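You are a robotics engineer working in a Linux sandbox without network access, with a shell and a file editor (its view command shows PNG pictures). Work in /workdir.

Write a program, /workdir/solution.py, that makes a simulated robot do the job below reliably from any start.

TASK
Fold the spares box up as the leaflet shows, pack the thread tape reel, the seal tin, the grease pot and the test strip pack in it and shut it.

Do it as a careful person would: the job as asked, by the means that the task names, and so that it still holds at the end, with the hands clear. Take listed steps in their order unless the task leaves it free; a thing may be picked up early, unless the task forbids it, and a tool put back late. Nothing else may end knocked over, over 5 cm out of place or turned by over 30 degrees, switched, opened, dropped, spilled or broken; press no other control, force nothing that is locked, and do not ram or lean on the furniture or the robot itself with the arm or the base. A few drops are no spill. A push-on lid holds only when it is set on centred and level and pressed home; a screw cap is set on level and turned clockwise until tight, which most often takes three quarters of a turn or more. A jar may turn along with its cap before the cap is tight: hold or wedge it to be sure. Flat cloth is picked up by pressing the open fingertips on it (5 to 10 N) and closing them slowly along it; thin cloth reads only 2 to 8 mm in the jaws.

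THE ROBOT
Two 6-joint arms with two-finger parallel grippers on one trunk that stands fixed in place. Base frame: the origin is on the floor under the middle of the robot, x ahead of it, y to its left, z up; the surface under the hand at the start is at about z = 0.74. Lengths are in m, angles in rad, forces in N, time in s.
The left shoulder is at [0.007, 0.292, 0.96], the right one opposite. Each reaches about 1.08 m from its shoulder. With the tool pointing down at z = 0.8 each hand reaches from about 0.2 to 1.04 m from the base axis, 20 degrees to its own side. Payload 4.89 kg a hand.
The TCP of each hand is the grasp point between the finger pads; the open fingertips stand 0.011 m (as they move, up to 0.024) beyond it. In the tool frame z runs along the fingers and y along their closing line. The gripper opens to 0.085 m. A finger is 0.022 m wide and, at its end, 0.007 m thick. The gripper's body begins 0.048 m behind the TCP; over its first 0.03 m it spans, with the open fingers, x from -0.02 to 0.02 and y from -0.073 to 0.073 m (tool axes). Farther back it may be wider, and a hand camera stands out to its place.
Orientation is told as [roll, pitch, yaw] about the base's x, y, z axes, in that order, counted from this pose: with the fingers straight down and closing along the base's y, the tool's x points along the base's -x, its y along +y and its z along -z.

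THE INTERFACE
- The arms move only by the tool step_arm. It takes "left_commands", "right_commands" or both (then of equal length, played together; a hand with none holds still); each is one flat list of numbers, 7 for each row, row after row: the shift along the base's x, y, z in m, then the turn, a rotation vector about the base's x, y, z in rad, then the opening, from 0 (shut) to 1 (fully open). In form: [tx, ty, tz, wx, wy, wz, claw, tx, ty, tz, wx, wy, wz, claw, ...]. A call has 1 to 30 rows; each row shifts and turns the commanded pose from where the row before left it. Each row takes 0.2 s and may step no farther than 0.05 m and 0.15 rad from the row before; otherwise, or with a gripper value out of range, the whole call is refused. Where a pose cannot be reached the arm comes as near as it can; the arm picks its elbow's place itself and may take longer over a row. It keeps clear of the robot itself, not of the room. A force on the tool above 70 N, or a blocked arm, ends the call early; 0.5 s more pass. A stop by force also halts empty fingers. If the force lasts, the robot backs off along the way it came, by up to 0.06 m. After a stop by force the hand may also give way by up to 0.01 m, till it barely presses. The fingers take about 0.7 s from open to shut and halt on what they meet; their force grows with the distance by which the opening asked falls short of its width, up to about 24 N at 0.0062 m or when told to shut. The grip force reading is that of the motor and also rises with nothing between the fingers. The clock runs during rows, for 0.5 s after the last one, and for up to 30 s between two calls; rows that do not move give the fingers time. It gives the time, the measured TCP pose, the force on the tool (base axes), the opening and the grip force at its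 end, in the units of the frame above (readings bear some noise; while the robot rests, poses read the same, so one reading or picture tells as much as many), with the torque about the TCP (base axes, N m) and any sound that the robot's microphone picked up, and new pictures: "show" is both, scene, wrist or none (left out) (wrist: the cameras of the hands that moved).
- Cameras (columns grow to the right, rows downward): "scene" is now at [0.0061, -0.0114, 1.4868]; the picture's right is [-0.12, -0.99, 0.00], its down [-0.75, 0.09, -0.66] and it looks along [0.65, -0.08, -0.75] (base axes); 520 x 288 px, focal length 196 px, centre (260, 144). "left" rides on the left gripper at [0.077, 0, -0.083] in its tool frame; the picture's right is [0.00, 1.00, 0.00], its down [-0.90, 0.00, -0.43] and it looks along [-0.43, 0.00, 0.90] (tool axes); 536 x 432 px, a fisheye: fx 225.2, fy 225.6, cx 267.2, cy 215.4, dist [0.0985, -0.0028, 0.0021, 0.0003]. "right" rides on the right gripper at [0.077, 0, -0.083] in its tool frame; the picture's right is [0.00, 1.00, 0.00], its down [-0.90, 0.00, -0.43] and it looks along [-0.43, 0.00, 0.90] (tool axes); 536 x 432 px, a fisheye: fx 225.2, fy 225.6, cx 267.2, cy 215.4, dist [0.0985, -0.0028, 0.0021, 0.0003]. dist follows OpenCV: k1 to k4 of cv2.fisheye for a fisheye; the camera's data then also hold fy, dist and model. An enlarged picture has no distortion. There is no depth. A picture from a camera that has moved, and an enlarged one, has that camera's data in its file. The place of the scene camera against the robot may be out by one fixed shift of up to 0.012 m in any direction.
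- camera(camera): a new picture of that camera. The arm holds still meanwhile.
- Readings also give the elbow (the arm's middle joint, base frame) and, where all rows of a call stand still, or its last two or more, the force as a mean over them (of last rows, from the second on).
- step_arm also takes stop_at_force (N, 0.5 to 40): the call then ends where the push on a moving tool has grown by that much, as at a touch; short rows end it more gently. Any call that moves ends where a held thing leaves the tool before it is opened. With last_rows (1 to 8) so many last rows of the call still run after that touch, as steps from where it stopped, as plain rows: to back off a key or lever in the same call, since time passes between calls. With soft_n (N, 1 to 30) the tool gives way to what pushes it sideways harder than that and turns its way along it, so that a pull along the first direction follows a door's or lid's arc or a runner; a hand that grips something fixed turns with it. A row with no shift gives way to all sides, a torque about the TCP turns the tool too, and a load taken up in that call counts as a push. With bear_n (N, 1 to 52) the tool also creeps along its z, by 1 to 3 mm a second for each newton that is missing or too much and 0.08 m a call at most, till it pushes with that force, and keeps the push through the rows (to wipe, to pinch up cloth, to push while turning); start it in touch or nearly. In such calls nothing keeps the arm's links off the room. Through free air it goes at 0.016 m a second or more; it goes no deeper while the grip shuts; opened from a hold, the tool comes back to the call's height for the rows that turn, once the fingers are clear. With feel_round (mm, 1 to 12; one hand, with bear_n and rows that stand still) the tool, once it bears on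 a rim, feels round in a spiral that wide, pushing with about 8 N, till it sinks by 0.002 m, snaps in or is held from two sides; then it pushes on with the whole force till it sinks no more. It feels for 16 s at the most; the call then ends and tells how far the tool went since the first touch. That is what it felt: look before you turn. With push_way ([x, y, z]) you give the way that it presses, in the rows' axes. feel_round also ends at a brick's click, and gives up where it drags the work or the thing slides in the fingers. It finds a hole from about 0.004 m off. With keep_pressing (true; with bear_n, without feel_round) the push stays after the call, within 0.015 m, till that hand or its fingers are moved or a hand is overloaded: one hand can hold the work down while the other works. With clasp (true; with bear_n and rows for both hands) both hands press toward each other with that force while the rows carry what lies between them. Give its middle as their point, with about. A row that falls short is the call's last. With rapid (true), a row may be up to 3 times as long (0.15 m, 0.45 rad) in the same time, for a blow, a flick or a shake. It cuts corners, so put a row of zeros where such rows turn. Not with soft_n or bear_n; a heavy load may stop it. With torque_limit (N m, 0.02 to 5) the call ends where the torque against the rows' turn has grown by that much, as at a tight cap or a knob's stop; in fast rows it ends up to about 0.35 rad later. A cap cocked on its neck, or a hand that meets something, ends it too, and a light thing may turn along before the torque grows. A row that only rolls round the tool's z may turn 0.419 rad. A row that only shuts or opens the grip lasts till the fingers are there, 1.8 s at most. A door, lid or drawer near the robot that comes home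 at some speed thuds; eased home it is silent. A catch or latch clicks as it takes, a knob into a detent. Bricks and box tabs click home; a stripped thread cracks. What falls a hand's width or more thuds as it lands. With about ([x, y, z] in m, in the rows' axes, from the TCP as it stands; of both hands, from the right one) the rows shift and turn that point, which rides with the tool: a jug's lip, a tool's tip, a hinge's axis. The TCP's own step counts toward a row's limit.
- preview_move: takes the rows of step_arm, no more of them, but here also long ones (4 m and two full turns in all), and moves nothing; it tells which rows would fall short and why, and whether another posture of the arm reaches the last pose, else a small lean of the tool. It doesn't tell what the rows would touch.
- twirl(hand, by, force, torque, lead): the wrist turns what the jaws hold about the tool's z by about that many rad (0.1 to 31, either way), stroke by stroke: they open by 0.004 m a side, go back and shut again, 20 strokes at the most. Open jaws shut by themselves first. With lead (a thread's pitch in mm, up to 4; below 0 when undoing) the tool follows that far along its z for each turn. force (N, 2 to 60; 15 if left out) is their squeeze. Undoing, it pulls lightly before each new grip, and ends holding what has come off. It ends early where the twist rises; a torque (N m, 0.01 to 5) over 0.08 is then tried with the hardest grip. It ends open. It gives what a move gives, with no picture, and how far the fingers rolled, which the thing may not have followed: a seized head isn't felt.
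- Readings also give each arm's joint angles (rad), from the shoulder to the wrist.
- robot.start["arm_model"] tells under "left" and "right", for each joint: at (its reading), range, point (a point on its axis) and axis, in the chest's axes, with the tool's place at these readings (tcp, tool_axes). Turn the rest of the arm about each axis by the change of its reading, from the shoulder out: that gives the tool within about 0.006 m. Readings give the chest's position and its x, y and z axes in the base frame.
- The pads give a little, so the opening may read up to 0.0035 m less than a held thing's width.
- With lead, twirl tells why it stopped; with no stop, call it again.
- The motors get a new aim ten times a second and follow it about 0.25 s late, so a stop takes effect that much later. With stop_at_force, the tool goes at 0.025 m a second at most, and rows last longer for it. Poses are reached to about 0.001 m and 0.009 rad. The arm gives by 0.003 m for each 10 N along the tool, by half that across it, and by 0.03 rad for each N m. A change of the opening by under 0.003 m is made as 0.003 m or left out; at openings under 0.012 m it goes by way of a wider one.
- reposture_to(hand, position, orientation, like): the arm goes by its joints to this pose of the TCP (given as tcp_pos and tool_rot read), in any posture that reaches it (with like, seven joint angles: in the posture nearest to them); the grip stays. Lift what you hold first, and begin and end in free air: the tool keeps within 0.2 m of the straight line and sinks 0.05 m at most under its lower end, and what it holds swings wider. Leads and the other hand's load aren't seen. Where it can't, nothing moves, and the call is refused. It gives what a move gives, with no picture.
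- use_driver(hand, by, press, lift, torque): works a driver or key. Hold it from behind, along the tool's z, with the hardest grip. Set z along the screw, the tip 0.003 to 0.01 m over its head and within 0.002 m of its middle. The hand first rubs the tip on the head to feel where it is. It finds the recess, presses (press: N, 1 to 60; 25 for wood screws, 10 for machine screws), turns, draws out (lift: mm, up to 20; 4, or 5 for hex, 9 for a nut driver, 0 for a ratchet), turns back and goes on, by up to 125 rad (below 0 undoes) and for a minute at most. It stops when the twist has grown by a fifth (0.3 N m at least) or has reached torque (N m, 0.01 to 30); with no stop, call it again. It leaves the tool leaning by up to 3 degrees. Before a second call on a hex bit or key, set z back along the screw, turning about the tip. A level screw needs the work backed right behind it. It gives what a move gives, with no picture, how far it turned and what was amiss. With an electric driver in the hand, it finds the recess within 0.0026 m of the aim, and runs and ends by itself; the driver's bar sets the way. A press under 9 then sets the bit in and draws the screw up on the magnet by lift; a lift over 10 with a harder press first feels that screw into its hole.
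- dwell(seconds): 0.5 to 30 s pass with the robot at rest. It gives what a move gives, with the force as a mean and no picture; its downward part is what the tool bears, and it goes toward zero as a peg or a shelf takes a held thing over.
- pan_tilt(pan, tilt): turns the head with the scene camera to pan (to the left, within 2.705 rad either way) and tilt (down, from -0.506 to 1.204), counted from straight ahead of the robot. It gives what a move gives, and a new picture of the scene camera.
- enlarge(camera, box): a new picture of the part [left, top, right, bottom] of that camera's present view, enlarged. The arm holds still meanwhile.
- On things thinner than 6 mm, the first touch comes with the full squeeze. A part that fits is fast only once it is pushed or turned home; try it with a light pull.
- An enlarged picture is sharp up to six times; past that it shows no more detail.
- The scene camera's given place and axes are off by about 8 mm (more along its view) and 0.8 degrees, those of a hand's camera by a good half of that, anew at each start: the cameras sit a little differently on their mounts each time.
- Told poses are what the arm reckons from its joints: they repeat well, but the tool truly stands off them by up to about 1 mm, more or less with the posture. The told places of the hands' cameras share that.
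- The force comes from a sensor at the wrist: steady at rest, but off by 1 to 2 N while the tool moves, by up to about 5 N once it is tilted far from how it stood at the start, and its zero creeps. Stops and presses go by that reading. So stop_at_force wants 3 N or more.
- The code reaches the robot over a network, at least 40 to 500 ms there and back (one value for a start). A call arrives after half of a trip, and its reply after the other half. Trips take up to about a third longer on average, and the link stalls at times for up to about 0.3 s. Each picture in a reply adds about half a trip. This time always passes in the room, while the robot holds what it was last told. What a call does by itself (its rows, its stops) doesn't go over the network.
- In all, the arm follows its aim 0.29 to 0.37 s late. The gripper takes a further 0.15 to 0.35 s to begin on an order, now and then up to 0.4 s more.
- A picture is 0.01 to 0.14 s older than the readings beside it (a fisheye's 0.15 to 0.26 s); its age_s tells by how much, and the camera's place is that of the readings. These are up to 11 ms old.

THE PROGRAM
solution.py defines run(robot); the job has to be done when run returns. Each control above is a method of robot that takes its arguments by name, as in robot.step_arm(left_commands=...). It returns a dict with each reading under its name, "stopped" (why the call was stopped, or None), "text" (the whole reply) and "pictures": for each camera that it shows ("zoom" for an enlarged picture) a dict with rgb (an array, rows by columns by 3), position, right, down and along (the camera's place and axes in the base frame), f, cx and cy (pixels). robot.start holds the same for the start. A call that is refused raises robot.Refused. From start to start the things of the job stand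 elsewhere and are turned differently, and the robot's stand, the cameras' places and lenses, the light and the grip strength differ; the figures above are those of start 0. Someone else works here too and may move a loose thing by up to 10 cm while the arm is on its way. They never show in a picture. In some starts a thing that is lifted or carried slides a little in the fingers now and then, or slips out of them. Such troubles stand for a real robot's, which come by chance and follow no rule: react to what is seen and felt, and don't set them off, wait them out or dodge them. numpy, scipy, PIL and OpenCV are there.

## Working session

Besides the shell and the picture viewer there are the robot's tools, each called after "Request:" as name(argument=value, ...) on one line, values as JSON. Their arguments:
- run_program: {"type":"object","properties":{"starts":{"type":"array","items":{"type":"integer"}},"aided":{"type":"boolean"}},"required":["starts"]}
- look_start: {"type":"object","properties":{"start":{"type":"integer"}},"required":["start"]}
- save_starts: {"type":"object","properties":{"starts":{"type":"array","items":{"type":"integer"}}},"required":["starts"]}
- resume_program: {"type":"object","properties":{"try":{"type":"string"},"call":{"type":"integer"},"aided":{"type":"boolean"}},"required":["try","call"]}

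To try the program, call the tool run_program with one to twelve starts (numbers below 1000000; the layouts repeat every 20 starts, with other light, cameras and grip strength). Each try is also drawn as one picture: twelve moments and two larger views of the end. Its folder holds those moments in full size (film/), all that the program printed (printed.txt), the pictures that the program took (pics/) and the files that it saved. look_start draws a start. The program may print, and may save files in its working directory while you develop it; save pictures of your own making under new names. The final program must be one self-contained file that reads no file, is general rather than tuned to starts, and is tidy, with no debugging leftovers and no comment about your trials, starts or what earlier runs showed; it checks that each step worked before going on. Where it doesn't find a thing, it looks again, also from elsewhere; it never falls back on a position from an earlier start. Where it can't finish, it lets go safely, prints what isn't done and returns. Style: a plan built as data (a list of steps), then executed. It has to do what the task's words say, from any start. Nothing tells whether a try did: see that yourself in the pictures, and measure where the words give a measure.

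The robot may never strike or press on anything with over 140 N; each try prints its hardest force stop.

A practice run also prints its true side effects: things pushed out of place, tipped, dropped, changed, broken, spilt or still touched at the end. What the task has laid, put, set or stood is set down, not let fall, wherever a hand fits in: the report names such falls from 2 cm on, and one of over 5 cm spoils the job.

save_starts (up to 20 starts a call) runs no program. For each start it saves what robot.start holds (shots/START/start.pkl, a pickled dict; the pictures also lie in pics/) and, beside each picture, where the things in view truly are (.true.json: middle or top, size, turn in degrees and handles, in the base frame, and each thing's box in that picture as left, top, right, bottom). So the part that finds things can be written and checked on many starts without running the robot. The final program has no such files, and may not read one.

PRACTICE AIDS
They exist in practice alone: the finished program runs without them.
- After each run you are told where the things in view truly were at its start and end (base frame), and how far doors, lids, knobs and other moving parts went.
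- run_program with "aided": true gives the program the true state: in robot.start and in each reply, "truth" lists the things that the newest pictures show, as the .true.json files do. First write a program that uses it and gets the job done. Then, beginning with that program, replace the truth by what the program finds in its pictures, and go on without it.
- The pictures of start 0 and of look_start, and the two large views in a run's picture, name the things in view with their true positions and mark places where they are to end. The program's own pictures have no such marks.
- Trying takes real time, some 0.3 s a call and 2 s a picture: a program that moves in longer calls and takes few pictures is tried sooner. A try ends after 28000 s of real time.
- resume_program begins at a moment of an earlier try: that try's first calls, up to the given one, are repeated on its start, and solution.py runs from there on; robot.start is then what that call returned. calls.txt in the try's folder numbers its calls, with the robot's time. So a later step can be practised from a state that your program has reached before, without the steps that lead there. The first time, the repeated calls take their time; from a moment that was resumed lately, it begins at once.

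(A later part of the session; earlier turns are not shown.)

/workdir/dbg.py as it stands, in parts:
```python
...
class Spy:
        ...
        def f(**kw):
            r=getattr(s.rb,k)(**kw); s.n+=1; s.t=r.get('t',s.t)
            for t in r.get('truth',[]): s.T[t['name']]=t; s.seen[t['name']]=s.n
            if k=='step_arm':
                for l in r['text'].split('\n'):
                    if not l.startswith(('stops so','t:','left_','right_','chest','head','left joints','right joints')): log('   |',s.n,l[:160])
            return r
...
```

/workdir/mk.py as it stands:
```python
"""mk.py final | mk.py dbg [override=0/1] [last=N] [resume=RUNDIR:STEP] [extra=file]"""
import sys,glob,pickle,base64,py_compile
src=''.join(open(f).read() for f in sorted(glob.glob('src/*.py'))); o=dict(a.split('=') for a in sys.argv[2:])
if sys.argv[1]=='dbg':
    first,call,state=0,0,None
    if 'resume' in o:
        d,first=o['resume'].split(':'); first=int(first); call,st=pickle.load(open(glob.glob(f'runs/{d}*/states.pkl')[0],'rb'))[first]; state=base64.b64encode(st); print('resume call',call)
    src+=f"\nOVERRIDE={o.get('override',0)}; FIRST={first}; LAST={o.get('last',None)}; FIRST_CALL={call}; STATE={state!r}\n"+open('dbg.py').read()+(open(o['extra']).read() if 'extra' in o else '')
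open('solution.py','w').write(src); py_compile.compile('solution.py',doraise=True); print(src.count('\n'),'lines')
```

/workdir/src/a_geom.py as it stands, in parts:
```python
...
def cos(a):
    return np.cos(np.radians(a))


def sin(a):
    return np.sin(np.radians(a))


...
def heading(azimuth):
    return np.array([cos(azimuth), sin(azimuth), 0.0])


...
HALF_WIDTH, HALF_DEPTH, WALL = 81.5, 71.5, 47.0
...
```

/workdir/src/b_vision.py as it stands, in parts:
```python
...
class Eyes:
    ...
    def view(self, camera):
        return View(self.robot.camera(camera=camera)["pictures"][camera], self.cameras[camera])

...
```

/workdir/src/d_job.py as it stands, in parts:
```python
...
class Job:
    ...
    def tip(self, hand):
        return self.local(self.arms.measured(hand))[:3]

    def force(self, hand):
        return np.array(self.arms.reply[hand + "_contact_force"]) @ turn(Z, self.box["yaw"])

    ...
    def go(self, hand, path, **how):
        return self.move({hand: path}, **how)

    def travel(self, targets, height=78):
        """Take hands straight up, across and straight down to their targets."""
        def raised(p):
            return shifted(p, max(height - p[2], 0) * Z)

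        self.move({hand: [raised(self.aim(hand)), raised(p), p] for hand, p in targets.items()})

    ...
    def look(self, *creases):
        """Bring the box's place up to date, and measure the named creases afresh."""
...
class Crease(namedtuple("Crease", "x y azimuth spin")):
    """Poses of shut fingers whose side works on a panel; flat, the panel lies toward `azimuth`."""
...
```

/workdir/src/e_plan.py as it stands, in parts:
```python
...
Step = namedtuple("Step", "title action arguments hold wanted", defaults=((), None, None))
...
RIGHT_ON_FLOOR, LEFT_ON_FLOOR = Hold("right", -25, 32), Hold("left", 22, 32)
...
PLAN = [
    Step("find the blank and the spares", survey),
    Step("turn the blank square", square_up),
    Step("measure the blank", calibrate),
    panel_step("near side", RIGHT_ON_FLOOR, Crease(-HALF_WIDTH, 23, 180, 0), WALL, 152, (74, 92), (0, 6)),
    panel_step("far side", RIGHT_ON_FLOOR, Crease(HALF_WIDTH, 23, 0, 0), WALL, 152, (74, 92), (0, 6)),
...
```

View /workdir/v/a.png

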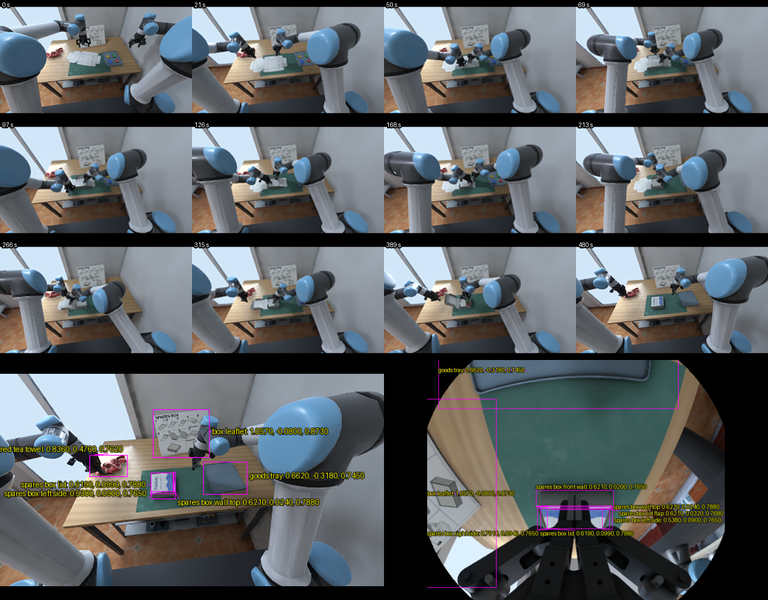

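```bash
cd /workdir && cat > x1.py <<'EOF'

def exp(job):
    hand='left'; crease=Crease(-HALF_WIDTH,23,180,0); at=crease.at; way=heading(180); width=47; T=job.arms.robot.T
    ang=lambda:T['spares box left side']['now']
    for F,tilt,v,spin in ((15,2,3,0),(15,2,20,0),(22,2,20,0),(15,8,20,0),(15,-3,20,0),(15,2,20,-20),(15,2,20,-45),(15,20,20,0),(15,2,20,-90)):
        half=11*abs(cos(spin))+5.9*abs(sin(spin))
        def at(o,z,t=tilt): p=crease.at(o+half-11,z+max(0,2*half*sin(t)),t); p[5]=spin; return p
        job.travel({hand:at(width+8,40)},40); job.look(); job.eyes.view('left'); job.go(hand,[at(width+8,8)],wait=.4); idle=job.force(hand)
        job.go(hand,[at(width+8,-2.2)],speed=25,wait=.2); z=job.tip(hand)[2]-at(0,0)[2]-.3+.6
        r=width-5; job.go(hand,[at(width+7,z)],speed=30)
        for _ in range(4):
            job.go(hand,[at(r,z)],speed=30,wait=.4); f=(job.force(hand)-idle)@way
            if f>F-1: break
            r-=(F-f)/1.5
        o=f'F{F} t{tilt} v{v} s{spin} r{r:.1f} f{f:.1f} z{job.tip(hand)[2]-at(0,0)[2]:.1f}:'
        for dz in ((2,4,6,8) if v<5 else (8,)):
            job.go(hand,[at(r-.08*dz,z+dz)],speed=v,wait=.4); f=job.force(hand)-idle
            o+=f' | z{job.tip(hand)[2]-at(0,0)[2]:.1f} edge{47*sin(ang()):.1f} f{f@way:.1f} fz{f[2]:.1f}'
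        job.go(hand,[at(width+8,z+8)],speed=40); print(o,'rest',ang())
PLAN[3]=Step('exp',exp,(),RIGHT_ON_FLOOR)
EOF
python3 mk.py dbg resume=042_start5:3 last=4 extra=x1.py
```

```text
resume call 29
1119 lines
```

Request:
resume_program(try="042_start5", call=29, aided=true)

```text
start 5: the program ran to its end; ended at 184 s after 127 calls; force stops 0; side effects: sb box is still touched; picture: runs/043_start5/film.png
truly, at the start (base frame, m): spares box middle [0.708, -0.026, 0.741], turned -81.0 degrees; thread tape reel middle [0.746, -0.47, 0.752], turned 5.0 degrees; spares box inside top [0.709, -0.026, 0.743], turned -81.0 degrees; seal tin middle [0.841, -0.462, 0.753], turned 5.0 degrees; grease pot middle [0.737, -0.371, 0.753], turned 5.0 degrees; test strip pack middle [0.831, -0.357, 0.752], turned 5.0 degrees; spares box left front ear middle [0.595, 0.062, 0.741], turned to -0.0 degrees (shut 90.0, open 0.0); spares box left side middle [0.691, 0.077, 0.741], turned to -0.0 degrees (shut 90.0, open 0.0); spares box front wall middle [0.614, -0.042, 0.741], turned to -0.0 degrees (shut 90.0, open 0.0); spares box wall top middle [0.587, -0.046, 0.741], turned to -0.0 degrees (shut 90.0, open 0.0); spares box inner wall middle [0.561, -0.05, 0.741], turned to 0.0 degrees (shut 90.0, open 0.0); spares box left back ear middle [0.784, 0.092, 0.741], turned to 0.0 degrees (shut 90.0, open 0.0); spares box back wall middle [0.802, -0.011, 0.741], turned to -0.0 degrees (shut 90.0, open 0.0); spares box right front ear middle [0.628, -0.146, 0.741], turned to -0.0 degrees (shut 90.0, open 0.0); spares box right side middle [0.724, -0.13, 0.741], turned to -0.0 degrees (shut 90.0, open 0.0); spares box left lid wing middle [0.878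, 0.097, 0.741], turned to 0.0 degrees (shut 90.0, open 0.0)
truly, at the end (base frame, m): spares box middle [0.682, -0.008, 0.741], turned -3.0 degrees; spares box inside top [0.682, -0.006, 0.743], turned -3.0 degrees; grease pot middle [0.737, -0.371, 0.753], turned 5.0 degrees; spares box left side middle [0.577, -0.001, 0.741], turned to -0.0 degrees (shut 90.0, open 0.0); spares box front wall middle [0.677, -0.103, 0.742], turned to 0.1 degrees (shut 90.0, open 0.0); spares box left back ear middle [0.583, 0.093, 0.742], turned to 0.1 degrees (shut 90.0, open 0.0); spares box wall top middle [0.675, -0.13, 0.742], turned to 0.0 degrees (shut 90.0, open 0.0); spares box inner wall middle [0.673, -0.156, 0.742], turned to 0.0 degrees (shut 90.0, open 0.0); spares box right side middle [0.787, -0.014, 0.742], turned to 0.2 degrees (shut 90.0, open 0.0); spares box left front ear middle [0.572, -0.099, 0.742], turned to 0.1 degrees (shut 90.0, open 0.0); spares box right front ear middle [0.781, -0.111, 0.742], turned to 0.1 degrees (shut 90.0, open 0.0); spares box back wall middle [0.688, 0.087, 0.741], turned to 0.0 degrees (shut 90.0, open 0.0); spares box right back ear middle [0.793, 0.08, 0.742], turned to 0.0 degrees (shut 90.0, open 0.0); spares box left lid wing middle [0.599, 0.186, 0.742], turned to 0.6 degrees (shut 90.0, open 0.0); spares box lid middle [0.694, 0.177, 0.742], turned to -0.0 degrees (shut 90.0, open 0.0); spares box right lid wing middle [0.788, 0.174, 0.742], turned to 0.2 degrees (shut 90.0, open 0.0)
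truly, parts that move: spares box left front ear turns from 90 (shut) to 0 (open) degrees: -0 at the start, -0 to 0.1 on the way, 0.1 at the end; spares box left side turns from 90 (shut) to 0 (open) degrees: -0 at the start, -0 to 8.5 on the way, -0 at the end; spares box front wall turns from 90 (shut) to 0 (open) degrees: -0 at the start, -0.1 to 0.1 on the way, 0.1 at the end; spares box wall top turns from 90 (shut) to 0 (open) degrees: -0 at the start, -0 to 0.4 on the way, 0 at the end; spares box inner wall turns from 90 (shut) to 0 (open) degrees: 0 at the start, 0 to 0 on the way, 0 at the end; spares box left back ear turns from 90 (shut) to 0 (open) degrees: 0 at the start, 0 to 0.1 on the way, 0.1 at the end; spares box back wall turns from 90 (shut) to 0 (open) degrees: -0 at the start, -0 to -0 on the way, 0 at the end; spares box right front ear turns from 90 (shut) to 0 (open) degrees: -0 at the start, -0 to 0.1 on the way, 0.1 at the end
F15 t2 v3 s0 r38.4 f15.5 z-0.6: | z0.6 edge0.7 f14.9 fz-0.6 | z2.4 edge2.8 f14.1 fz-0.8 | z4.1 edge4.5 f13.7 fz-1.1 | z6.0 edge6.7 f11.2 fz-1.6 rest 0.0
F15 t2 v20 s0 r38.4 f18.5 z-0.3: | z6.4 edge6.9 f15.9 fz-0.7 rest 0.1
F22 t2 v20 s0 r34.0 f22.7 z-0.3: | z6.0 edge6.2 f16.0 fz-0.7 rest 0.1
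F15 t8 v20 s0 r8.3 f3.0 z2.1: | z8.3 edge-0.0 f0.1 fz-0.6 rest -0.0
F15 t-3 v20 s0 r38.4 f18.5 z0.5: | z6.6 edge6.1 f16.8 fz-0.1 rest 0.1
F15 t2 v20 s-20 r7.9 f2.7 z2.0: | z8.3 edge-0.0 f0.6 fz-0.6 rest -0.0
F15 t2 v20 s-45 r9.1 f2.9 z2.0: | z8.8 edge-0.0 f0.5 fz-0.7 rest -0.0
F15 t20 v20 s0 r6.0 f2.9 z2.2: | z8.9 edge-0.0 f0.6 fz-0.2 rest -0.0
F15 t2 v20 s-90 r8.3 f2.9 z2.5: | z9.6 edge-0.0 f0.4 fz-0.3 rest -0.0
done 184
```

```bash
cd /workdir && ls && wc -l src/*.py && cat mk.py && cat dbg.py
```

```text
__pycache__
arm.py
clr.py
dbg.py
e1.py
e2.py
e3.py
e4.py
e5.py
e6.py
e7.py
e8.py
e9.py
e_front.py
e_roll1.py
e_roll2.py
e_sides.py
ed.py
ev.py
last.sh
lg.sh
lk.py
mk.py
mk.sh
mock.py
mont.py
ov.py
p1.py
pics
runs
shots
show_truth.py
solution.py
src
start0
t1.py
t2.py
t3.py
t4.py
t5.py
tv.py
v
vis.py
x1.py
xlib.py
  143 src/a_geom.py
  240 src/b_vision.py
  110 src/c_arms.py
  446 src/d_job.py
   94 src/e_plan.py
 1033 total
"""mk.py final | mk.py dbg [override=0/1] [last=N] [resume=RUNDIR:STEP] [extra=file]"""
import sys,glob,pickle,base64,py_compile
src=''.join(open(f).read() for f in sorted(glob.glob('src/*.py'))); o=dict(a.split('=') for a in sys.argv[2:])
if sys.argv[1]=='dbg':
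    first,call,state=0,0,None
    if 'resume' in o:
        d,first=o['resume'].split(':'); first=int(first); call,st=pickle.load(open(glob.glob(f'runs/{d}*/states.pkl')[0],'rb'))[first]; state=base64.b64encode(st); print('resume call',call)
    src+=f"\nOVERRIDE={o.get('override',0)}; FIRST={first}; LAST={o.get('last',None)}; FIRST_CALL={call}; STATE={state!r}\n"+open('dbg.py').read()+(open(o['extra']).read() if 'extra' in o else '')
open('solution.py','w').write(src); py_compile.compile('solution.py',doraise=True); print(src.count('\n'),'lines')

# ---- debug wrapper
import pickle, base64
SH={'near side':'LS','far side':'RS','near front ear':'LFE','far front ear':'RFE','near back ear':'LBE','far back ear':'RBE','front wall':'FW','wall top':'WT','inner wall':'IW','back wall':'BW','lid':'LID','near wing':'LW','far wing':'RW','flap':'FL'}
def tname(n): return 'spares box '+n.replace('near','left').replace('far','right').replace('wing','lid wing').replace('flap','lid flap')
PREV={}; LOG=[]; LOOKS=[]; STATES={}
def log(*a): LOG.append(' '.join(map(str,a))); open('log.txt','w').write('\n'.join(LOG)+'\n')
class Spy:
    def __init__(s,rb): s.rb=rb; s.start=rb.start; s.Refused=rb.Refused; s.T={}; s.n=FIRST_CALL; s.t=0; s.seen={}
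    def __getattr__(s,k):
        def f(**kw):
            r=getattr(s.rb,k)(**kw); s.n+=1; s.t=r.get('t',s.t)
            for t in r.get('truth',[]): s.T[t['name']]=t; s.seen[t['name']]=s.n
            if k=='step_arm':
                for l in r['text'].split('\n'):
                    if not l.startswith(('stops so','t:','left_','right_','chest','head','left joints','right joints')): log('   |',s.n,l[:160])
            return r
        return f
def truth(job):
    T=job.arms.robot.T
    if 'spares box' not in T: return None
    b=T['spares box']; return {'x':b['centre'][0]*1000,'y':b['centre'][1]*1000,'yaw':b['yaw'],'floor':0,**{n:T[tname(n)]['now'] if job.arms.robot.seen.get(tname(n),-9)>job.arms.robot.n-4 else job.box[n]+1e-7 for n in SH}}
def compare(job,tag):
    t,b=truth(job),job.box
    if not t: log(f"  {tag} #{job.arms.robot.n} {b['x']:.1f} {b['y']:.1f} {b['yaw']:.1f}",*[f"{k}={b[n]:.0f}" for n,k in SH.items() if abs(b[n])>3]); return
    log(f"  {tag} #{job.arms.robot.n} at {t['x']:.0f} {t['y']:.0f} {t['yaw']:.0f} err {b['x']-t['x']:.1f} {b['y']-t['y']:.1f} {b['yaw']-t['yaw']:.1f}",*[f"{k}{'~' if t[n]==b[n]+1e-7 else '='}{t[n]:.0f}"+(f"({b[n]:.0f})" if abs(b[n]-t[n])>3.5 else '') for n,k in SH.items() if abs(t[n]-PREV.get(n,0))>2.5 or abs(b[n]-t[n])>7]); PREV.update(t)
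def ser(job): return dict(box=job.box,errors={k:c.error for k,c in job.eyes.cameras.items()},casts={k:c.cast for k,c in job.eyes.cameras.items()},aims=job.arms.aims,spares={k:tuple(v) for k,v in job.spares.items()},bends=job.bends,goal=job.goal,held=job.held and tuple(job.held))
_fit=fit_box; SHARES=[]
def fit_box(*a,**k):
    r=_fit(*a,**k); SHARES.append(round(float(r[1]),2)); return r
_look=Job.look
def look(job,*c):
    before=pickle.loads(pickle.dumps(ser(job))); n=job.arms.robot.n; SHARES.clear()
    try: _look(job,*c)
    finally:
        compare(job,f'look{SHARES}'); t=truth(job); LOOKS.append(dict(n=n,before=before,creases=c,truth=t)); pickle.dump(LOOKS,open('looks.pkl','wb'))
        if OVERRIDE and t:
            bad=[k for k in t if abs(t[k]-job.box[k])>(3 if k in('x','y','yaw') else 6)]
            if bad: log('   OVERRIDE',bad)
            job.box.update({k:t[k] for k in [*bad,*c]})
Job.look=look
_follow=Arms.follow
def follow(s,paths,**k):
    try: return _follow(s,paths,**k)
    finally:
        j=JOB[0]; o=[f"{h[0].upper()}{np.round(j.tip(h),1).tolist()} F{np.round(j.force(h)).astype(int).tolist()} o{s.opening(h):.0f}".replace(', ',',') for h in paths if np.linalg.norm(j.force(h))>3 or np.linalg.norm(j.tip(h)-j.aim(h)[:3])>3 or abs(s.opening(h)-s.aim(h)[6])>2]
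        if o: log('     ',f'#{s.robot.n}',*o)
Arms.follow=follow
_carry=carry_out; JOB=[]
def carry_out(job,step):
    i=PLAN.index(step); rb=job.arms.robot; STATES[i]=(rb.n,pickle.dumps(ser(job))); pickle.dump(STATES,open('states.pkl','wb'))
    log(f'STEP {i} {step.title} #{rb.n} t{rb.t:.0f}'); SHARES.clear(); ok=_carry(job,step)
    if not step.wanted: compare(job,f'end{SHARES}')
    if step.action is pack and step.arguments[0] in rb.T:
        n=step.arguments[0]; t=rb.T[n]; p=np.array(t['centre'])*1000-TABLE; log('  item',np.round(job.local(pose(p))[:3]),'tilt',t['tilt'],'yaw',t['yaw'],'seen err',np.round(job.spares[n].point-p)[:2])
    return ok
def run(robot):
    job=Job.__new__(Job); JOB.append(job); job.__init__(Spy(robot))
    if STATE:
        st=pickle.loads(base64.b64decode(STATE)); job.box=st['box']; job.arms.aims=st['aims']; job.bends=st['bends']; job.goal=st['goal']; job.held=st['held'] and Hold(*st['held']); job.spares={k:Sighting(*v) for k,v in st['spares'].items()}
        for k,e in st['errors'].items(): job.eyes.cameras[k].error[:]=e; job.eyes.cameras[k].cast=st['casts'][k]
    for step in PLAN[FIRST:LAST]:
        if not carry_out(job,step): print('FAILED',step.title); return
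    print('done',round(job.arms.robot.t))
```

```bash
cd /workdir && cat src/a_geom.py src/b_vision.py
```

```text
"""Fold the spares box, pack the four spares in it and shut it.

Lengths are in mm and angles in degrees. World points are the robot's base frame with z counted
from the table top. The box frame has its origin in the middle of the box's floor, y toward the
lid and z up.
"""
import re
from collections import namedtuple

import cv2
import numpy as np
from scipy.spatial.transform import Rotation

TABLE = np.array([0.0, 0.0, 740.0])
X, Y, Z = np.eye(3)
HANDS = ("left", "right")
SIDE = {"left": 1, "right": -1}


class Trouble(Exception):
    """A step did not work out."""


def cos(a):
    return np.cos(np.radians(a))


def sin(a):
    return np.sin(np.radians(a))


def wrap(angle, period=360):
    return (angle + period / 2) % period - period / 2


def unit(v):
    return v / (np.linalg.norm(v, axis=-1, keepdims=True) + 1e-12)


def turn(axis, angle):
    return cv2.Rodrigues(np.radians(angle) * np.asarray(axis, float))[0]


def heading(azimuth):
    return np.array([cos(azimuth), sin(azimuth), 0.0])


# ------------------------------------------------------------------------------ the box

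CARD = 2.9
HALF_WIDTH, HALF_DEPTH, WALL = 81.5, 71.5, 47.0
LID_HALF, FLAP_CREASE = 77.3, 252.0

# A panel's outline is given on the flat blank and begins with the two ends of its crease.
# `folds` numbers those of its edges that are creases over their whole length.
Panel = namedtuple("Panel", "parent outline folds")


def make_panels():
    def strip(y0, y1, half):
        return [(-half, y0), (half, y0), (half, y1), (-half, y1)]

    def both_halves(points):
        return [(-points[0][0], points[0][1])] + points + [(-x, y) for x, y in points[:0:-1]]

    panels = {
        "floor": Panel(None, strip(-HALF_DEPTH, HALF_DEPTH, HALF_WIDTH), (0, 1, 2, 3)),
        "front wall": Panel("floor", strip(-HALF_DEPTH, -118.5, 83), (0, 2)),
        "wall top": Panel("front wall", strip(-118.5, -125.3, 79), (0, 2)),
        "inner wall": Panel("wall top", both_halves(
            [(79, -125.3), (76.5, -169.5), (62, -169.5), (61, -172), (29, -172), (28, -169.5)]), (0,)),
        "back wall": Panel("floor", strip(HALF_DEPTH, 118.5, HALF_WIDTH), (0, 2)),
        "lid": Panel("back wall", strip(118.5, FLAP_CREASE, LID_HALF), (0, 1, 2, 3)),
        "flap": Panel("lid", both_halves([(73, FLAP_CREASE), (61.5, 291.5)]), (0,)),
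    }
    for side, sign in (("near", -1), ("far", 1)):
        for name, parent, outline in (
                ("side", "floor", [(HALF_WIDTH, -68), (HALF_WIDTH, 68), (128.5, 68), (128.5, -68)]),
                ("front ear", side + " side", [(84.5, -68), (127, -68), (127, -105), (117, -127), (84.5, -127)]),
                ("back ear", side + " side", [(84.5, 68), (127, 68), (127, 101), (116.5, 123), (84.5, 123)]),
                ("wing", "lid", [(LID_HALF, 124.5), (LID_HALF, 246), (115.5, 230), (115.5, 169), (102, 141), (84, 125.5)])):
            folds = (0, 1, 3) if name == "side" else (0,)
            panels[f"{side} {name}"] = Panel(parent, [(sign * x, y) for x, y in outline], folds)
    return panels


PANELS = make_panels()


def edge_samples(panel, spacing=4.0):
    """Points along a panel's edges, their outward normals and whether they lie on a crease."""
    corners = np.array([(x, y, CARD / 2) for x, y in panel.outline])
    ends = np.roll(corners, -1, axis=0)
    winding = np.sign(np.cross(corners, ends)[:, 2].sum())
    points, normals, creases = [], [], []
    for i, (a, b) in enumerate(zip(corners, ends)):
        length = np.linalg.norm(b - a)
        for d in np.arange(3.0, length - 2.0, spacing):
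            points.append(a + (b - a) * d / length)
            normals.append(np.cross(b - a, Z) * winding / length)
            creases.append(i in panel.folds)
    return np.array(points), np.array(normals), np.array(creases)


EDGES = {name: edge_samples(panel) for name, panel in PANELS.items()}


def panel_mask(panel):
    mask = np.zeros((640, 640), np.uint8)
    return cv2.fillPoly(mask, [np.round(np.array(panel.outline) + 320).astype(np.int32)], 1) > 0


MASKS = {name: panel_mask(panel) for name, panel in PANELS.items()}


def panel_frames(box):
    """Rotation and shift of every panel, for a box given as {x, y, yaw, and each crease's angle}."""
    frames = {"floor": (turn(Z, box["yaw"]), np.array([box["x"], box["y"], 0.0]))}
    for name, panel in PANELS.items():
        if panel.parent:
            pivot = np.array([*panel.outline[0], CARD / 2])
            fold = turn(np.cross(Z, EDGES[name][1][0]), box[name])
            rot, shift = frames[panel.parent]
            frames[name] = (rot @ fold, shift + rot @ (pivot - fold @ pivot))
    return frames


def card_on_rays(frames, eye, points):
    """For the rays from the eye through the points: is there card before them, and behind them?"""
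    before = np.zeros(len(points), bool)
    behind = before.copy()
    reach = np.linalg.norm(points - eye, axis=1)
    rays = (points - eye) / reach[:, None]
    for name, (rot, shift) in frames.items():
        origin, ways = (eye - shift) @ rot, rays @ rot
        depth = (CARD / 2 - origin[2]) / (ways[:, 2] + 1e-12)
        cells = np.clip(origin[:2] + ways[:, :2] * depth[:, None] + 320.5, 0, 639).astype(int)
        hit = MASKS[name][cells[:, 1], cells[:, 0]] & (depth > 0)
        before |= hit & (depth < reach)
        behind |= hit & (depth >= reach)
    return before, behind


# ------------------------------------------------------------------------------ seeing

class Camera:
    """What is learnt of a camera: its mounting error (3 shifts, 3 turns) and its colour cast."""

    def __init__(self):
        self.error, self.cast = np.zeros(6), np.ones(3)


class View:
    """A picture with its camera."""

    def __init__(self, picture, camera):
        self.data, self.camera = picture, camera
        self.told_eye = 1000 * np.asarray(picture["position"], float) - TABLE
        self.told_axes = np.array([picture[k] for k in ("right", "down", "along")], float).T
        self.rgb = cv2.GaussianBlur((np.asarray(picture["rgb"]) / camera.cast).astype(np.float32), (0, 0), 0.6)
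        red, green, blue = self.rgb.transpose(2, 0, 1)
        self.white = np.log(np.minimum(red, blue) + 60)
        self.tinted = ((red < 0.84 * green) | (blue < 0.7 * red)).astype(np.float32)
        self.black = (green < 0.22 * np.percentile(green, 97)).astype(np.float32)

    def pose(self):
        error = self.camera.error
        return self.told_eye + self.told_axes @ error[:3], self.told_axes @ turn(error[3:], 1)

    def project(self, points):
        eye, axes = self.pose()
        local, d = (points - eye) @ axes, self.data
        if d.get("model") == "fisheye":
            r = np.hypot(local[..., 0], local[..., 1]) + 1e-9
            theta = np.arctan2(r, local[..., 2])
            scale = theta * np.polyval([*d["dist"][::-1], 1.0], theta ** 2) / r
        else:
            scale = 1 / np.maximum(local[..., 2], 1.0)
        return local[..., :2] * scale[..., None] * (d["f"], d.get("fy") or d["f"]) + (d["cx"], d["cy"]) - 0.5

    @staticmethod
    def sample(image, pixels):
        """Values at a 2-D array of pixel positions; NaN outside the picture."""
        if not pixels.size:
            return np.zeros(pixels.shape[:2])
        return cv2.remap(image, pixels.astype(np.float32), None, cv2.INTER_LINEAR,
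                         borderMode=cv2.BORDER_CONSTANT, borderValue=(np.nan,) * 3)

    def from_above(self, image, middle, half, step, z):
        """The picture laid out on the level plane at height z, and the world point of each cell."""
        xs, ys = (m + np.arange(-h, h + step / 2, step) for m, h in zip(middle, half))
        grid = np.stack([*np.meshgrid(xs, ys), np.full((len(ys), len(xs)), float(z))], -1)
        return self.sample(image, self.project(grid)), grid


class Outline:
    """The places where one view should see the white card end, for a box in a given state.

    White ends at the table and at the card's dark cut edges; beyond a cut edge it may begin again.
    """

    def __init__(self, view, box, names=tuple(PANELS)):
        self.view = view
        eye, frames = view.pose()[0], panel_frames(box)
        flat, normals, creases = (np.concatenate([EDGES[n][i] for n in names] * 2) for i in range(3))
        self.owners = np.concatenate([[list(PANELS).index(n)] * len(EDGES[n][0]) for n in names] * 2)
        rot, shift = self.carriers(frames)
        near = np.arange(len(flat)) < len(flat) / 2
        sight = unit(np.einsum("nij,ni->nj", rot, eye - shift) - flat)
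        on_cut, on_face = np.sum(sight * normals, 1), np.abs(sight[:, 2])
        face, sign = np.sign(sight[:, 2:]) * Z, np.where(near, 1, -1)[:, None]
        self.flat = flat + sign * face * CARD / 2
        across = sign * np.einsum("nij,nj->ni", rot, unit(on_face[:, None] * normals - on_cut[:, None] * face))
        points = self.points(frames)
        pixels = view.project(points)
        per_mm = view.project(points + across) - pixels
        cut_shows = ~creases & (on_cut > 0.4)
        keep = (near | cut_shows) & (np.linalg.norm(per_mm, axis=1) > 0.2)
        keep &= view.sample(view.black, np.array([pixels - 4 * per_mm, pixels + 4 * per_mm])).min(0) < 0.5
        points, across = points[keep], across[keep]
        hidden = card_on_rays(frames, eye, points + 4 * unit(eye - points))[0]
        card_inside, card_outside = (np.logical_or(*card_on_rays(frames, eye, points + d * across)) for d in (-3, 4.5))
        keep[keep] = ~hidden & card_inside & (cut_shows[keep] | ~card_outside)
        self.flat, self.owners, self.pixels, self.per_mm = self.flat[keep], self.owners[keep], pixels[keep], per_mm[keep]

    def carriers(self, frames):
        return [np.array([frames[name][i] for name in PANELS])[self.owners] for i in range(2)]

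    def points(self, frames):
        rot, shift = self.carriers(frames)
        return np.einsum("nij,nj->ni", rot, self.flat) + shift

    def evidence(self):
        """Points for each edge that is there, less points for those missing or lying on the bare table."""
        contrast = self.contrast(self.pixels + np.array([-0.7, 0, 0.7])[:, None, None] * self.per_mm).max(0)
        tinted = self.view.sample(self.view.tinted, (self.pixels - 3 * self.per_mm)[None])[0] > 0.5
        return np.where(tinted, -1.0, np.clip(contrast / 0.2, 0, 1) - 0.35).sum()

    def contrast(self, pixels):
        """How much darker it gets across the edge at pixels[trial, sample]."""
        step = unit(self.per_mm) * np.maximum(np.linalg.norm(self.per_mm, axis=1, keepdims=True), 1.0)
        inside, outside = (self.view.sample(self.view.white, pixels + s * step) for s in (-1, 1))
        return np.nan_to_num(inside - outside)

    def match(self, reach):
        """Offset (mm) from each sample to the nearest clear edge, and how much that counts."""
        offsets = np.linspace(-reach, reach, 31)
        contrast = self.contrast(self.pixels + offsets[:, None, None] * self.per_mm)
        best = np.argmax(contrast * (1 - 0.15 * (offsets[:, None] / reach) ** 4), axis=0)
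        strength = contrast[best, np.arange(len(best))] * (best > 0) * (best < len(offsets) - 1)
        return offsets[best], np.clip((strength - 0.04) / 0.1, 0, 1)

    def offsets(self, frames):
        """How far (mm) the samples have moved across their edges once the panels stand at `frames`."""
        moved = self.view.project(self.points(frames)) - self.pixels
        return np.sum(moved * self.per_mm, 1) / np.sum(self.per_mm ** 2, 1)


def fit_box(views, box, spreads, reaches=(5, 3, 2), errors=()):
    """Fit the named numbers of the box, and the given camera errors, to the edges in the views.

    `spreads` tells how far each number may be off. Returns the box and the share of its edges
    that were found.
    """
    box, names = dict(box), list(spreads)
    values = np.concatenate([[box[n] for n in names], *errors])
    prior = np.concatenate([values[:len(names)], np.zeros(6 * len(errors))])
    stiffness = 2.0 / np.array([*spreads.values(), *[8, 8, 8, 0.8, 0.8, 0.8] * len(errors)])

    def adopt(v):
        box.update(zip(names, v))
        for error, part in zip(errors, v[len(names):].reshape(-1, 6)):
            error[:] = part
        frames = panel_frames(box)
        return np.concatenate([outline.offsets(frames) for outline in outlines])

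    for reach in reaches:
        outlines = [Outline(view, box) for view in views]
        seen, trust = (np.concatenate(a) for a in zip(*[outline.match(reach) for outline in outlines]))
        slopes = np.array([adopt(values + 0.05 * e) / 0.05 for e in np.eye(len(values))]).T
        step = np.zeros(len(values))
        for scale in reach * np.array([1, 0.6, 0.4, 0.3, 0.3]):
            weights = trust / (1 + ((seen - slopes @ step) / scale) ** 2) ** 2
            step = np.linalg.solve(slopes.T * weights @ slopes + np.diag(stiffness ** 2),
                                   slopes.T @ (weights * seen) + stiffness ** 2 * (prior - values))
        values = values + step
        misses = seen - adopt(values)
    return box, np.sum(trust * (np.abs(misses) < 1.2)) / max(len(trust), 1)


def search_box(view, box, middle, half, yaws, step=4.0):
    """Coarse pose of the box: where its silhouette best matches something white on the table."""
    image, grid = view.from_above(view.white, middle, np.add(half, 320), step, 0)
    image = np.nan_to_num(np.clip(image, *np.nanpercentile(image, (15, 97))), nan=np.nanmedian(image))
    eye, size, best = view.pose()[0], int(320 / step), (-np.inf,)
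    for yaw in yaws:
        shape = np.zeros((2 * size + 1,) * 2, np.float32)
        for name, (rot, shift) in panel_frames({**box, "x": middle[0], "y": middle[1], "yaw": yaw}).items():
            corners = np.array([(x, y, CARD) for x, y in PANELS[name].outline]) @ rot.T + shift
            cast = eye + (corners - eye) * (eye[2] / (eye[2] - corners[:, 2:]))
            cv2.fillPoly(shape, [np.round((cast[:, :2] - middle) / step + size).astype(np.int32)], 1.0)
        score = cv2.matchTemplate(image.astype(np.float32), shape - cv2.blur(shape, (7, 7)), cv2.TM_CCORR)
        _, peak, _, (col, row) = cv2.minMaxLoc(score)
        best = max(best, (peak, *grid[row + size, col + size, :2], yaw))
    return {**box, "x": best[1], "y": best[2], "yaw": float(best[3])}


def scan_crease(views, box, name, angles):
    """The angle of one crease at which the edges of its panel, and of those on it, show best."""
    names = [n for n, panel in PANELS.items() if name in (n, panel.parent)]
    return float(max(angles, key=lambda a: sum(Outline(view, {**box, name: a}, names).evidence() for view in views)))


# `size` is the width that the jaws take, the length and the height. `hue` is the range of hues of
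# the item's top and `painted` how far down its sides that colour goes. `place` is its spot in the
# box and `spin` the hand's spin as it is set down there.
Item = namedtuple("Item", "size hue painted place spin")
ITEMS = {
    "seal tin": Item((46, 46, 18), (335, 375), 0, (-32, -27), 90),
    "test strip pack": Item((36, 70, 17), (105, 158), 17, (33, -21), 0),
    "thread tape reel": Item((52, 52, 17), (205, 245), 2, (-29, 28), 90),
    "grease pot": Item((40, 40, 19), (42, 72), 5, (36, 28), 90),
}
Sighting = namedtuple("Sighting", "point yaw misfit")
MAT_DEPTH = 345


def colour_mask(view, hue, saturation):
    hsv = cv2.cvtColor(view.rgb, cv2.COLOR_RGB2HSV)
    in_range = (hsv[..., 0] - hue[0]) % 360 < hue[1] - hue[0]
    return (in_range & (hsv[..., 1] > saturation) & (hsv[..., 2] > 30)).astype(np.float32)


def learn_cast(view, box):
    """Read the camera's colour cast off the white floor of the box."""
    floor = view.from_above(np.float32(view.data["rgb"]), (box["x"], box["y"]), (60, 60), 4, CARD)[0].reshape(-1, 3)
    floor = floor[floor.min(axis=1) > 90]
    if len(floor) > 50:
        view.camera.cast = np.median(floor / floor.mean(axis=1, keepdims=True), axis=0)


def find_item(view, item, middle, half, foot):
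    """The patch of the item's colour whose size is nearest to the item's, or None."""
    sightings = []
    step = 1.0 if max(half) < 200 else 2.0
    for saturation in (0.35, 0.5, 0.65):
        mask, grid = view.from_above(colour_mask(view, item.hue, saturation), middle, half, step,
                                     foot + item.size[2] - item.painted / 2)
        mask = cv2.morphologyEx((mask > 0.5).astype(np.uint8), cv2.MORPH_OPEN, np.ones((int(4 / step),) * 2))
        for contour in cv2.findContours(mask, cv2.RETR_EXTERNAL, cv2.CHAIN_APPROX_SIMPLE)[0]:
            centre, sides, angle = cv2.minAreaRect(contour)
            misfit = np.abs(step * (np.sort(sides) + 1) / item.size[:2] - 1).max()
            point = grid[0, 0] + step * np.array([*centre, 0])
            sightings.append(Sighting(point, angle + 90 * (sides[0] < sides[1]), misfit))
    return min((s for s in sightings if s.misfit < 0.5), key=lambda s: s.misfit, default=None)


def find_mat(view):
    """The middle of the green cutting mat along x, or None."""
    mask, grid = view.from_above(colour_mask(view, (148, 178), 0.2), (650, 0), (400, 330), 4, 0)
    green = np.minimum(np.sum(mask > 0.5, axis=0), 25) / 25
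    cover = np.convolve(green, np.ones(MAT_DEPTH // 4), "same") / (MAT_DEPTH // 4)
    return grid[0, np.argmax(cover), 0] if cover.max() > 0.45 else None


class Eyes:
    """Takes pictures with the three cameras."""

    def __init__(self, robot):
        self.robot = robot
        self.cameras = {name: Camera() for name in ("scene", *HANDS)}
        self.overview = self.view("scene")

    def view(self, camera):
        return View(self.robot.camera(camera=camera)["pictures"][camera], self.cameras[camera])

    def close_up(self, point, half_width):
        """The scene camera's enlarged picture of the surroundings of a world point."""
        size = np.array(self.overview.white.shape[::-1])
        half = self.overview.data["f"] * half_width / np.linalg.norm(point - self.overview.told_eye) * size / size[0]
        middle = np.clip(self.overview.project(point), half, size - half)
        part = [int(edge) for edge in (*(middle - half), *(middle + half))]
        return View(self.robot.enlarge(camera="scene", box=part)["pictures"]["zoom"], self.cameras["scene"])
```

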